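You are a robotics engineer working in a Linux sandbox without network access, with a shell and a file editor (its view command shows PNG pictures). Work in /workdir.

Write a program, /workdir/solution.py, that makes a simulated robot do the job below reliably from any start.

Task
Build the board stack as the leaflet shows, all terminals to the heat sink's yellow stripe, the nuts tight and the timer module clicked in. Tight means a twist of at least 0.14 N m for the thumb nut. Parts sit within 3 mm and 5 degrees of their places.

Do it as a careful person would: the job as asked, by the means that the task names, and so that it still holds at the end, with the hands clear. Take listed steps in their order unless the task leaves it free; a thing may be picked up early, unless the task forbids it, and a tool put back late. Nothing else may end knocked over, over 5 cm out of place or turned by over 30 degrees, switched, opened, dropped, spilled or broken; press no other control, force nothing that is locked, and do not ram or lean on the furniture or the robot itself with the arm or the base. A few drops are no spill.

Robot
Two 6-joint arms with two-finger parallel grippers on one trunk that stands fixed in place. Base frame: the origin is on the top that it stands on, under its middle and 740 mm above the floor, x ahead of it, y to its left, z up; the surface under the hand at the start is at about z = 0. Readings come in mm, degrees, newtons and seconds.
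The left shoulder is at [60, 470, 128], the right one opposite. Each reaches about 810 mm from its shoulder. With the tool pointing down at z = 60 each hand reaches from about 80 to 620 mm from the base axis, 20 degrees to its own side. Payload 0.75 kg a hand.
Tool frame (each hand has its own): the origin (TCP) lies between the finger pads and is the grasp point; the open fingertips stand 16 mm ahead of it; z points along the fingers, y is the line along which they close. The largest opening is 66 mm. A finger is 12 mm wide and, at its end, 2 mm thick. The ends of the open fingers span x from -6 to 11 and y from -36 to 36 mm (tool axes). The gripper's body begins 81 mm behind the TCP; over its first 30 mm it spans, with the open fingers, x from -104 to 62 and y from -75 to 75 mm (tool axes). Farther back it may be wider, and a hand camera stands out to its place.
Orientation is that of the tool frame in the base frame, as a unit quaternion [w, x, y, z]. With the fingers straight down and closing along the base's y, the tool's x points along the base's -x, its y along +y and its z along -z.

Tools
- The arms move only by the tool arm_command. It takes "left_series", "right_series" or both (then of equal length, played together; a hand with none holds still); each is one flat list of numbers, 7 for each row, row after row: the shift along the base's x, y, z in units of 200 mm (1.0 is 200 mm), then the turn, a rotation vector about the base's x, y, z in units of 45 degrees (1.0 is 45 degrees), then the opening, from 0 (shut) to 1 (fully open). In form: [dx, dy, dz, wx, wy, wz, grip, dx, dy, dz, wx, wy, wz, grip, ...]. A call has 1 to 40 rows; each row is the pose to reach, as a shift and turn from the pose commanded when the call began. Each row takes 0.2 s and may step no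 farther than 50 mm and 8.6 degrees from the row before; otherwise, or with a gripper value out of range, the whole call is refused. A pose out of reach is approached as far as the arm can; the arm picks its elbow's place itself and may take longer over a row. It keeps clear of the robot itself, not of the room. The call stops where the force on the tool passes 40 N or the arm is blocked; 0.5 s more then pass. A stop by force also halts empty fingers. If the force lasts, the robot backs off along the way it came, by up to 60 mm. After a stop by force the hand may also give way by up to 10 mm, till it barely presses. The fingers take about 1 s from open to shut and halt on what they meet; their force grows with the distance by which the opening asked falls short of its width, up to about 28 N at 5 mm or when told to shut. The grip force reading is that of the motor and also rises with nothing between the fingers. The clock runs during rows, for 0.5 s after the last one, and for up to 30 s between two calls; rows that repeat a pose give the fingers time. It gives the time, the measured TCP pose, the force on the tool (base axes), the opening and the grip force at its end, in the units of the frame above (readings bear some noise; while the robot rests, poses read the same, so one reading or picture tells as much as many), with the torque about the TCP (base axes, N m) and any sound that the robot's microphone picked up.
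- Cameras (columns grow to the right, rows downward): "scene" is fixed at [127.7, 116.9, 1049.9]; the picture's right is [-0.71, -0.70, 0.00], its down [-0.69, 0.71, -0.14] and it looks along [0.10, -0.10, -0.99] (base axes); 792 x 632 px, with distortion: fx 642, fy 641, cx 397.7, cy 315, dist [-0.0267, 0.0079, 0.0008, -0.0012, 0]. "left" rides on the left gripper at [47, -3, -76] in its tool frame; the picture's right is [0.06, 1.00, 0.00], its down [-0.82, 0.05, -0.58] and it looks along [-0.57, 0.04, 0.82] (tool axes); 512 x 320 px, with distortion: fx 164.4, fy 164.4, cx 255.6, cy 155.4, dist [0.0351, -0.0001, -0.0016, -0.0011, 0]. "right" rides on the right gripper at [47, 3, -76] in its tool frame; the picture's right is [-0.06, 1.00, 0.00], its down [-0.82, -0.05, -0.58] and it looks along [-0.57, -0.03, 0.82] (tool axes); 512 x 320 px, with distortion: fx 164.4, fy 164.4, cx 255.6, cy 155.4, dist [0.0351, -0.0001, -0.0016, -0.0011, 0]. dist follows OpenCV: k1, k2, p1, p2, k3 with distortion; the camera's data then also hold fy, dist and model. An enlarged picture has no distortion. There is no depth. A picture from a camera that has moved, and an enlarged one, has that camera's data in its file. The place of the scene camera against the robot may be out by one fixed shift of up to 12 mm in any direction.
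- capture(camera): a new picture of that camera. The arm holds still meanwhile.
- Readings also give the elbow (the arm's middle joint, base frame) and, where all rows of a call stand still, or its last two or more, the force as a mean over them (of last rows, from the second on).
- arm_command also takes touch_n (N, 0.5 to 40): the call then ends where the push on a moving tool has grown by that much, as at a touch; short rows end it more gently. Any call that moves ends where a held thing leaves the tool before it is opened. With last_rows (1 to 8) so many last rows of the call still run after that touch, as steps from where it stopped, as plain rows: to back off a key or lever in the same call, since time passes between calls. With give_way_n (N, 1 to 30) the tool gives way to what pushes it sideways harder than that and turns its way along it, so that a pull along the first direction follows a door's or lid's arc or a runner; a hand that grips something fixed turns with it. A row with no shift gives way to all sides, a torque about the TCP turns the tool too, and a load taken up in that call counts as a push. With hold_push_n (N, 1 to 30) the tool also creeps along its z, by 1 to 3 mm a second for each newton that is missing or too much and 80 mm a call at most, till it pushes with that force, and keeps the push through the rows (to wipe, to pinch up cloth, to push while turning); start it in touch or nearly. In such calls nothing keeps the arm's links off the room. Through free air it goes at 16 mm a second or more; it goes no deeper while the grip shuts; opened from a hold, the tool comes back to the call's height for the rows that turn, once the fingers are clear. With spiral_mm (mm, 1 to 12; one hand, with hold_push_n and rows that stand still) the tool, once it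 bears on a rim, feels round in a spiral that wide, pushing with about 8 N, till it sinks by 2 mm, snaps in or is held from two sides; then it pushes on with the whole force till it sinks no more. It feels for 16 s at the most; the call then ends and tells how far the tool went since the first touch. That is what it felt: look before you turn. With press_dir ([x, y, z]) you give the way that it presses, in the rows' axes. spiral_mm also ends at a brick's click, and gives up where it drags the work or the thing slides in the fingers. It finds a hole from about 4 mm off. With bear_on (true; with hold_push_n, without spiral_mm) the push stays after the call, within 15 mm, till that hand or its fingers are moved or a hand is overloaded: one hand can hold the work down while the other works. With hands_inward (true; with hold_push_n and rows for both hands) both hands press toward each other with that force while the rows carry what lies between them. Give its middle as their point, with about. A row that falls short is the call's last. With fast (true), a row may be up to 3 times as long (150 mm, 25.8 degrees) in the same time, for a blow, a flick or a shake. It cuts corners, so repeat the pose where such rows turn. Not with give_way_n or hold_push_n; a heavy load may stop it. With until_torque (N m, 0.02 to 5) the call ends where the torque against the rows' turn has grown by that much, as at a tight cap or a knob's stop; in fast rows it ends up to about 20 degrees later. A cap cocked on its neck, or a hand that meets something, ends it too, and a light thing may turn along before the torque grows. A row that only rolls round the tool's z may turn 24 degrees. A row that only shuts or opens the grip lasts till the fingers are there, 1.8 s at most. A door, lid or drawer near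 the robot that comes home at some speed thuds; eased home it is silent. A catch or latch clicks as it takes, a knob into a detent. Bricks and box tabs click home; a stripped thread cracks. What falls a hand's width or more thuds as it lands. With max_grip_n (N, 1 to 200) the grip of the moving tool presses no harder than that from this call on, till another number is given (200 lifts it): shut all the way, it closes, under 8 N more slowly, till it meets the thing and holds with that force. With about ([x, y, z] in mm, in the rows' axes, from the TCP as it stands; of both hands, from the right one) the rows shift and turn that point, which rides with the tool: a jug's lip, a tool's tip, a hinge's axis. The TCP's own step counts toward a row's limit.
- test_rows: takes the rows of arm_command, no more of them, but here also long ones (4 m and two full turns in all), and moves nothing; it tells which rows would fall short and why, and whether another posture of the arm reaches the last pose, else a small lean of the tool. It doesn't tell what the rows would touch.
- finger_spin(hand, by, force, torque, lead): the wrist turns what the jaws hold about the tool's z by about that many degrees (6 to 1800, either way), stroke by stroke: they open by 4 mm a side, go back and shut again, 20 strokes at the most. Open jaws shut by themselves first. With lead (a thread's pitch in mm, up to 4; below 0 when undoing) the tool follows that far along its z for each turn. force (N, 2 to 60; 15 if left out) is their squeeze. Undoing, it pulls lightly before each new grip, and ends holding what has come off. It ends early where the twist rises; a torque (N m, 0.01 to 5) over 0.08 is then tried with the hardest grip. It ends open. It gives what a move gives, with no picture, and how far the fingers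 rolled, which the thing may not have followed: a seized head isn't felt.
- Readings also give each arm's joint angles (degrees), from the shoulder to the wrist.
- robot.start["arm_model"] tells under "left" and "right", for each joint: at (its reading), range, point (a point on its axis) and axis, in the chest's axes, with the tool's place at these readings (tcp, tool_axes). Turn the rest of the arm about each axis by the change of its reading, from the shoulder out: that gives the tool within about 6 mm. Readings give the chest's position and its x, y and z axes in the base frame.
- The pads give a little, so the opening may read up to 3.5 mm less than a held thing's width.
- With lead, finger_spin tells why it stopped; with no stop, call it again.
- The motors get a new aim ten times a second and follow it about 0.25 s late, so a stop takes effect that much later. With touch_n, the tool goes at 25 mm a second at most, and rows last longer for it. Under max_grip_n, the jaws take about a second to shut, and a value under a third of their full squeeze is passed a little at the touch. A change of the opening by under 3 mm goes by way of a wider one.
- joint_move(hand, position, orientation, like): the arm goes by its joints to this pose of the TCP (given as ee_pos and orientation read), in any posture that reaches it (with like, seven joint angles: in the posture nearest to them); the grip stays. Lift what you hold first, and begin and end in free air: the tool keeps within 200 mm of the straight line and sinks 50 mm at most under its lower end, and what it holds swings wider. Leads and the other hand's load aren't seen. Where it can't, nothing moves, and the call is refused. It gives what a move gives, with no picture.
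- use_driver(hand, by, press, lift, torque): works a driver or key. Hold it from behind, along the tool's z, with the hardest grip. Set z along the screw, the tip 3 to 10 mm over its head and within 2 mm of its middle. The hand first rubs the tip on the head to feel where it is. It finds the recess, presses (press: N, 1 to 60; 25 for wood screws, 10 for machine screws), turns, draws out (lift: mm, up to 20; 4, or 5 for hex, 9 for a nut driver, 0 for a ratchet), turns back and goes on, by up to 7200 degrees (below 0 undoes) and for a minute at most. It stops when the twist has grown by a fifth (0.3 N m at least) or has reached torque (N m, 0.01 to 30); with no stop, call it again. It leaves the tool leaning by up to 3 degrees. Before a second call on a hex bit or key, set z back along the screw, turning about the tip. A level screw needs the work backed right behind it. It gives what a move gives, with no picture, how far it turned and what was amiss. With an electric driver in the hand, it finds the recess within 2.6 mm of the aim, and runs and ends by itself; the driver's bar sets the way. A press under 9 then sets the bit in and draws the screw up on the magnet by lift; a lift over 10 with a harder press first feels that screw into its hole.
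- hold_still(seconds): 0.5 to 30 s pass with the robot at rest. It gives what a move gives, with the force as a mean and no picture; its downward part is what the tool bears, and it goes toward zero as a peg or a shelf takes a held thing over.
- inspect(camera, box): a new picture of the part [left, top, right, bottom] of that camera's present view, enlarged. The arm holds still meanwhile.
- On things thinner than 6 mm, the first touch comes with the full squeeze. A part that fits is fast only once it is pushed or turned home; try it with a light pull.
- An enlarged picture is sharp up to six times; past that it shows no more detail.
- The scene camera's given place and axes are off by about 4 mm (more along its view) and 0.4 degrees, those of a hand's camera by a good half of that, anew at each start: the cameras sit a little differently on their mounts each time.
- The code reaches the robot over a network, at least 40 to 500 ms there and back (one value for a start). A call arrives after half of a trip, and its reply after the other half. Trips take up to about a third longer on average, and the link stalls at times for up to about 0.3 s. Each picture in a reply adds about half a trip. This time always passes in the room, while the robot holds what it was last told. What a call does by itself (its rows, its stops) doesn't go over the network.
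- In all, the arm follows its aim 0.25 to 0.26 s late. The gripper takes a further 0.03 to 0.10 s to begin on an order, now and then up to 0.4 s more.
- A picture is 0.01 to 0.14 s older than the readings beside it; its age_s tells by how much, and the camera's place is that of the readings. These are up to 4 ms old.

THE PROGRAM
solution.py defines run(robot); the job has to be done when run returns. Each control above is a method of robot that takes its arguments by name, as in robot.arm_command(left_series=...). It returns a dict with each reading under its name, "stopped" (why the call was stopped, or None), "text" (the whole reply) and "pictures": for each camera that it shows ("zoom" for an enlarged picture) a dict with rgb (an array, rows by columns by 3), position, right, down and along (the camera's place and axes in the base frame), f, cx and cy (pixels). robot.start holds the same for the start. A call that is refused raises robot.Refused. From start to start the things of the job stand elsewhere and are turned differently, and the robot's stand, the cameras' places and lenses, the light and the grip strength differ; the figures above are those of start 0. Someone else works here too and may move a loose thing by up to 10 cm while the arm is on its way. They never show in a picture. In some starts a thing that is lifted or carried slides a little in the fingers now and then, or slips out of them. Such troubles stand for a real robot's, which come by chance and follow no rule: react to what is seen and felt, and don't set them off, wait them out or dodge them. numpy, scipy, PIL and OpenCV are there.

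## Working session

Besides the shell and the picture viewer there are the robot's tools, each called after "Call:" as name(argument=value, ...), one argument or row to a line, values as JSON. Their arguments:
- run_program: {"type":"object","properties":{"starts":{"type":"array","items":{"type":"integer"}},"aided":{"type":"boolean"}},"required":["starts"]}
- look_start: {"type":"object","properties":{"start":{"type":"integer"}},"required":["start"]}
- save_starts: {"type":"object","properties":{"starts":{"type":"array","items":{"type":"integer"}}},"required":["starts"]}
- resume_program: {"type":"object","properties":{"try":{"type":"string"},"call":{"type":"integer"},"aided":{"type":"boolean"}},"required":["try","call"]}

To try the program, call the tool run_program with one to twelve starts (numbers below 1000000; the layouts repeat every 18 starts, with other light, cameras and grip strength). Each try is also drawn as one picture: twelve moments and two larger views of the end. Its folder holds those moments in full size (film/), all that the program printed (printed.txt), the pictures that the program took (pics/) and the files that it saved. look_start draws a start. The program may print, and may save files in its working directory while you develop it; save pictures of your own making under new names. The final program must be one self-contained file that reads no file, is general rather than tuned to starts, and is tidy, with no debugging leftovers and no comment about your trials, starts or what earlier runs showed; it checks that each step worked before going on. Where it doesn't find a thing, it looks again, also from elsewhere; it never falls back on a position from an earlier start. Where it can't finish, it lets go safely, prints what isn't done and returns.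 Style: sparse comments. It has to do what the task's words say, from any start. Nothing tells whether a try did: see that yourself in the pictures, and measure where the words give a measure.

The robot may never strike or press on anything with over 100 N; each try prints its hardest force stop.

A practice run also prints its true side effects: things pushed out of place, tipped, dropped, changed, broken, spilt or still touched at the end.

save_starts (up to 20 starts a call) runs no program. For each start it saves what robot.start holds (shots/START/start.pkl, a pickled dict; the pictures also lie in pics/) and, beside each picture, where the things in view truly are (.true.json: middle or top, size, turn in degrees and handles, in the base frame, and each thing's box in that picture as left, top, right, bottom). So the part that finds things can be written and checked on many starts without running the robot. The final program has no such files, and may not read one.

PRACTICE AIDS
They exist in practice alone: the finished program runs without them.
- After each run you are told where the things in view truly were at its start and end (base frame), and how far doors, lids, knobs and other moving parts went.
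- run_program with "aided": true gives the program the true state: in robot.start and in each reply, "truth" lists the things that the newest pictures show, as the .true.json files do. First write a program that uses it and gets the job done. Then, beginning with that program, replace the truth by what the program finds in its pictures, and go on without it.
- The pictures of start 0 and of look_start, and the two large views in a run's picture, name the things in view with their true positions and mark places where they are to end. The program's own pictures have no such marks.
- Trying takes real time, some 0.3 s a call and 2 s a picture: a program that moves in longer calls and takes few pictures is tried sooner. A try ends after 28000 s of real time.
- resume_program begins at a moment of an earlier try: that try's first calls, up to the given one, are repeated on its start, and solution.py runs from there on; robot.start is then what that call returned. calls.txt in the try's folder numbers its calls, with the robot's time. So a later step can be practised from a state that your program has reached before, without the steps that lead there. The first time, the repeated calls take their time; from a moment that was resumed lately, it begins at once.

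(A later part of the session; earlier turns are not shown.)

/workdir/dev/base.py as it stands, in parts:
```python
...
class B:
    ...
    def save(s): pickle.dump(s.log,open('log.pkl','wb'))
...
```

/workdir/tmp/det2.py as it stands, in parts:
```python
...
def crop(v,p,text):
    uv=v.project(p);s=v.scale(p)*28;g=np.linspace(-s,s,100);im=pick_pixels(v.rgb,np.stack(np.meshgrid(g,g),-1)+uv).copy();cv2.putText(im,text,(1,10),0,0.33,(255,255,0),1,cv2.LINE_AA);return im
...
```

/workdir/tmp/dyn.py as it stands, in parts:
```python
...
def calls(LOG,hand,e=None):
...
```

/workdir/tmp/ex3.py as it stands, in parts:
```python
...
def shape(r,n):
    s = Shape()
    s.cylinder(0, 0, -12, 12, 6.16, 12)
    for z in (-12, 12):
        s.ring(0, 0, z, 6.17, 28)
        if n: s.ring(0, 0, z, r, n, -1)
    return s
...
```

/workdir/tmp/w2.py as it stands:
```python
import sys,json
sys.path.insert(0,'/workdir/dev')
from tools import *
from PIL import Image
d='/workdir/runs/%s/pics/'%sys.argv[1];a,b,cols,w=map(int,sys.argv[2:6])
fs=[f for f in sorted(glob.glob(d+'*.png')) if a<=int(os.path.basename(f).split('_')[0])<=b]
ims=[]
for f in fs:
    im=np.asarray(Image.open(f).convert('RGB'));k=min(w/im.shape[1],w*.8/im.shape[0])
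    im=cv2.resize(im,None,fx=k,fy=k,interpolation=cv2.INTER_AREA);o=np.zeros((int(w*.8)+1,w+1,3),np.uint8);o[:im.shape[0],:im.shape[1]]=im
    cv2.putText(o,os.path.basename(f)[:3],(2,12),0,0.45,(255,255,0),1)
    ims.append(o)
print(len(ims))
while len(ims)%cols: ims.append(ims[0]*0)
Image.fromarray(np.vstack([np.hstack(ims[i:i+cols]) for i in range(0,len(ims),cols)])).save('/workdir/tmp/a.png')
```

```bash
cd /workdir; cmp solution.py runs/047_start170/solution.py && echo same; for d in runs/047_*; do echo "$d: $(head -c 300 $d/printed.txt)"; done; python3 - <<'E'
from PIL import Image, ImageDraw
import glob
W=Image.new('RGB',(4*500,3*400))
for i,s in enumerate(range(159,171)):
    f=sorted(glob.glob(f'runs/047_start{s}/film/*'))[-1]
    im=Image.open(f).convert('RGB').crop((70,0,570,400)); ImageDraw.Draw(im).text((5,5),str(s),fill='yellow')
    W.paste(im,(i%4*500,i//4*400))
    L=[l.split() for l in open(f'runs/047_start{s}/calls.txt') if l.split() and l.split()[0].isdigit()]
    caps=[(int(l[0]),float(l[1])) for l in L if l[3]=='capture']
    print(s,len(caps),[int(b[1]-a[1]) for a,b in zip(caps,caps[1:]+[(0,float(L[-1][1]))])])
    print('    ',[f.split('/')[-1].split('_')[0] for f in sorted(glob.glob(f'runs/047_start{s}/pics/*scene.png'))], [l[3][:3] for l in L[-10:]])
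W.save('tmp/ends047.png')
E
```

```text
same
runs/047_start159: 
runs/047_start160: 
runs/047_start161: 
runs/047_start162: 
runs/047_start163: 
runs/047_start164: 
runs/047_start165: 
runs/047_start166: 
runs/047_start167: 
runs/047_start168: 
runs/047_start169: 
runs/047_start170: 
159 18 [0, 43, 32, 33, 35, 35, 41, 30, 50, 30, 0, 37, 50, 159, 195, 160, 162, 40]
     ['000', '037', '038', '065', '093', '120', '147', '174', '199', '224', '258', '282', '283', '311', '343', '421', '523', '599', '674'] ['ins', 'hol', 'ins', 'arm', 'arm', 'arm', 'arm', 'arm', 'ins', 'arm']
160 18 [0, 39, 30, 31, 40, 33, 51, 36, 39, 34, 35, 0, 50, 156, 155, 150, 153, 41]
     ['000', '037', '038', '066', '093', '120', '150', '177', '202', '230', '258', '284', '310', '311', '345', '423', '500', '574', '649'] ['arm', 'arm', 'arm', 'arm', 'arm', 'arm', 'arm', 'arm', 'ins', 'arm']
161 19 [0, 46, 45, 39, 41, 46, 65, 45, 63, 43, 42, 54, 188, 210, 171, 26, 49, 263, 51]
     ['000', '038', '039', '067', '100', '127', '154', '183', '211', '237', '264', '291', '317', '347', '429', '524', '599', '614', '636', '752'] ['hol', 'ins', 'arm', 'arm', 'arm', 'arm', 'arm', 'arm', 'ins', 'arm']
162 18 [0, 46, 36, 40, 48, 37, 40, 38, 36, 44, 36, 22, 39, 161, 159, 243, 190, 39]
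     ['000', '038', '039', '067', '095', '123', '154', '179', '203', '229', '253', '283', '307', '320', '346', '416', '481', '598', '680'] ['hol', 'ins', 'arm', 'arm', 'arm', 'arm', 'arm', 'arm', 'ins', 'arm']
163 19 [0, 30, 32, 34, 30, 29, 41, 27, 49, 0, 35, 0, 100, 28, 151, 176, 149, 149, 34]
     ['000', '036', '037', '062', '090', '119', '145', '171', '196', '221', '259', '260', '290', '291', '365', '387', '465', '560', '635', '709'] ['ins', 'hol', 'ins', 'arm', 'arm', 'arm', 'arm', 'arm', 'ins', 'arm']
164 21 [0, 83, 48, 76, 54, 40, 39, 34, 67, 62, 48, 48, 38, 44, 27, 308, 195, 177, 210, 0, 71]
     ['000', '038', '039', '077', '107', '154', '186', '211', '235', '252', '281', '311', '336', '362', '386', '411', '426', '543', '623', '697', '781', '782'] ['hol', 'ins', 'arm', 'arm', 'arm', 'arm', 'arm', 'arm', 'ins', 'arm']
165 18 [0, 34, 34, 34, 34, 35, 49, 41, 35, 37, 32, 1, 55, 165, 170, 157, 177, 48]
     ['000', '037', '038', '063', '091', '117', '143', '169', '196', '224', '249', '274', '298', '299', '335', '415', '500', '575', '660'] ['ins', 'hol', 'ins', 'arm', 'arm', 'arm', 'arm', 'arm', 'ins', 'arm']
166 19 [0, 20, 43, 35, 40, 33, 32, 1, 66, 37, 34, 31, 31, 32, 143, 158, 147, 138, 41]
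     ['000', '039', '040', '055', '089', '117', '146', '171', '196', '197', '229', '256', '280', '304', '328', '351', '419', '494', '560', '619'] ['arm', 'arm', 'arm', 'arm', 'arm', 'arm', 'arm', 'arm', 'ins', 'arm']
167 17 [1, 59, 39, 42, 38, 55, 39, 37, 40, 40, 38, 35, 179, 222, 177, 173, 49]
     ['000', '038', '039', '067', '095', '123', '148', '177', '200', '225', '250', '274', '298', '320', '400', '499', '575', '643'] ['ins', 'hol', 'ins', 'arm', 'arm', 'arm', 'arm', 'arm', 'ins', 'arm']
168 17 [0, 39, 39, 38, 45, 44, 58, 37, 38, 43, 36, 41, 162, 200, 205, 211, 52]
     ['000', '038', '039', '066', '096', '123', '150', '178', '206', '231', '256', '284', '308', '331', '408', '502', '598', '700'] ['arm', 'arm', 'arm', 'arm', 'arm', 'arm', 'arm', 'arm', 'ins', 'arm']
169 17 [0, 37, 41, 63, 38, 51, 43, 44, 54, 36, 37, 35, 189, 167, 163, 162, 43]
     ['000', '038', '039', '065', '095', '133', '159', '194', '217', '244', '279', '303', '327', '350', '436', '510', '575', '640'] ['ins', 'arm', 'arm', 'arm', 'arm', 'arm', 'arm', 'arm', 'ins', 'arm']
170 17 [0, 55, 35, 44, 33, 31, 58, 35, 35, 34, 30, 33, 160, 161, 153, 145, 59]
     ['000', '037', '038', '066', '095', '125', '152', '177', '205', '231', '255', '279', '303', '327', '401', '474', '546', '611'] ['ins', 'hol', 'ins', 'arm', 'arm', 'arm', 'arm', 'arm', 'ins', 'arm']
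```

View /workdir/tmp/ends047.png

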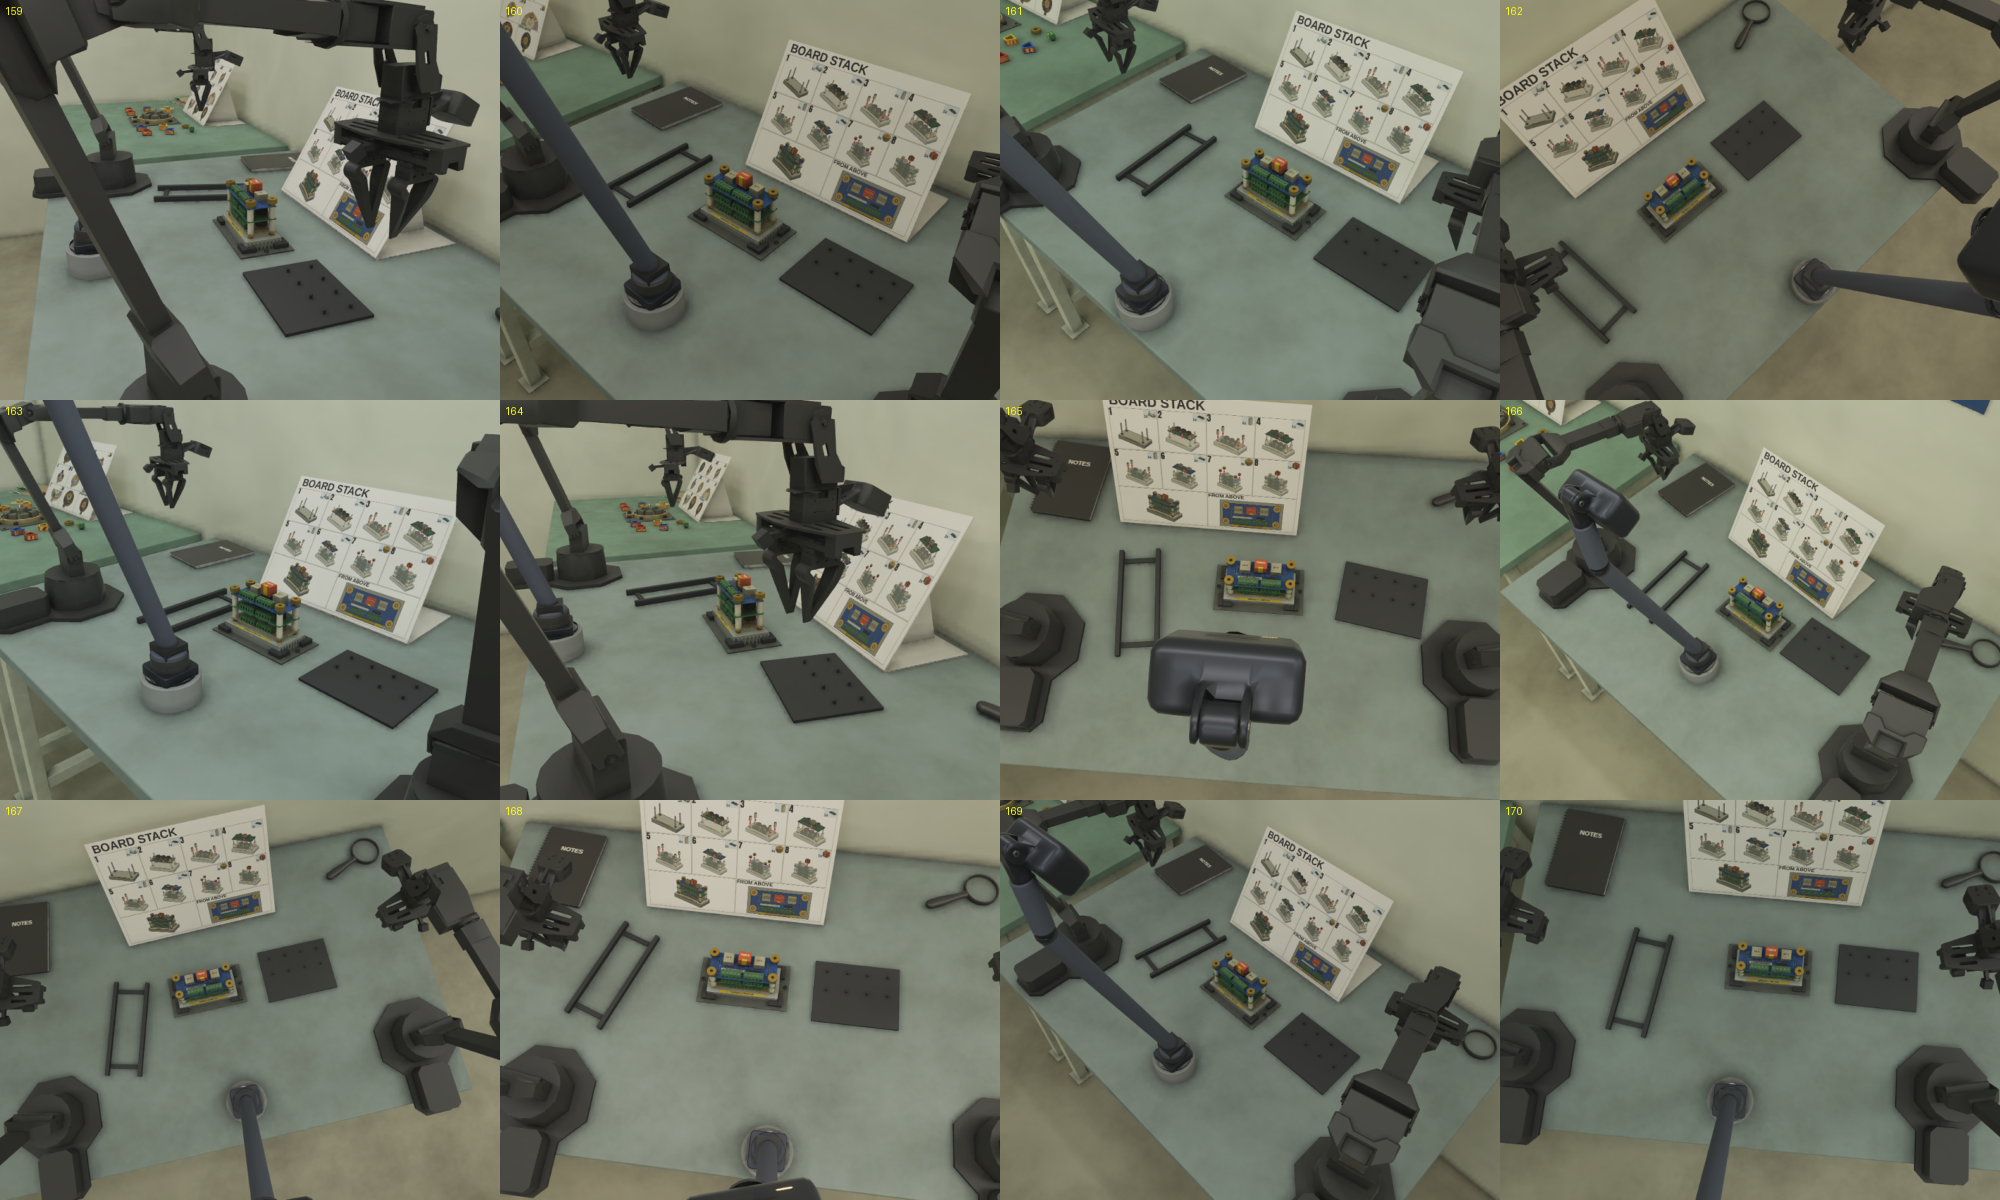

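```bash
cd /workdir && i=0; for a in "161 600 650" "162 308 332" "164 236 264" "164 412 445" "166 41 70"; do set -- $a; python3 tmp/w2.py 047_start$1 $2 $3 8 250; cp tmp/a.png tmp/a$i.png; i=$((i+1)); done; python3 - <<'E'
from PIL import Image
import numpy as np
ims=[np.asarray(Image.open(f'/workdir/tmp/a{i}.png')) for i in range(5)]
bar=np.full((8,ims[0].shape[1],3),(255,0,0),np.uint8)
Image.fromarray(np.vstack([x for im in ims for x in (im,bar)])).save('/workdir/tmp/slips047.png')
E
```

```text
12
8
9
7
8
```

View /workdir/tmp/slips047.png

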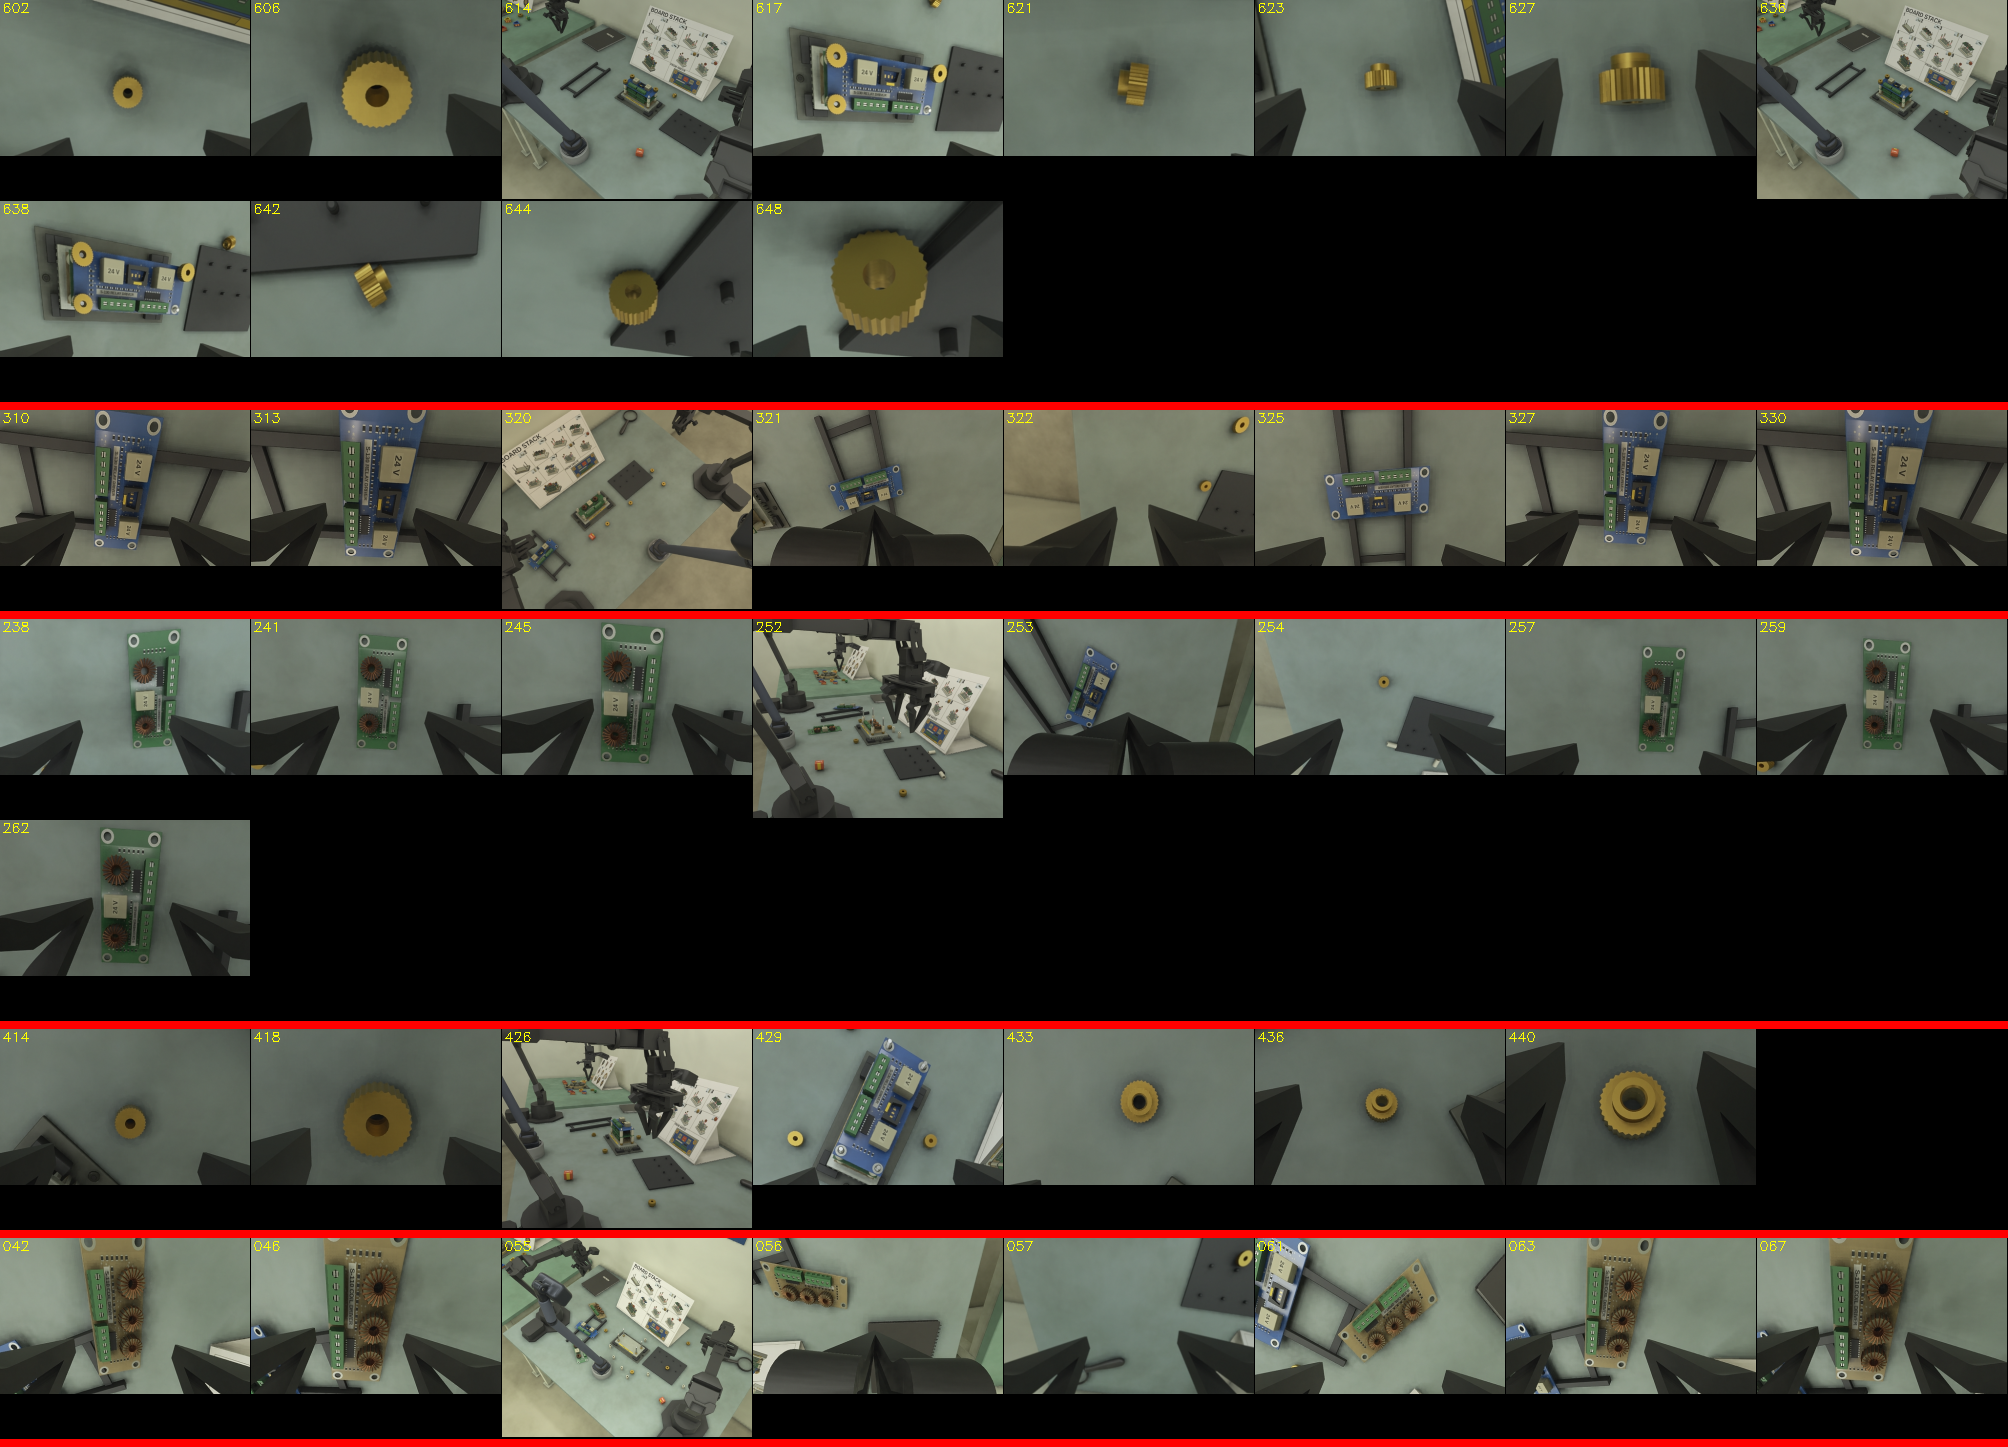

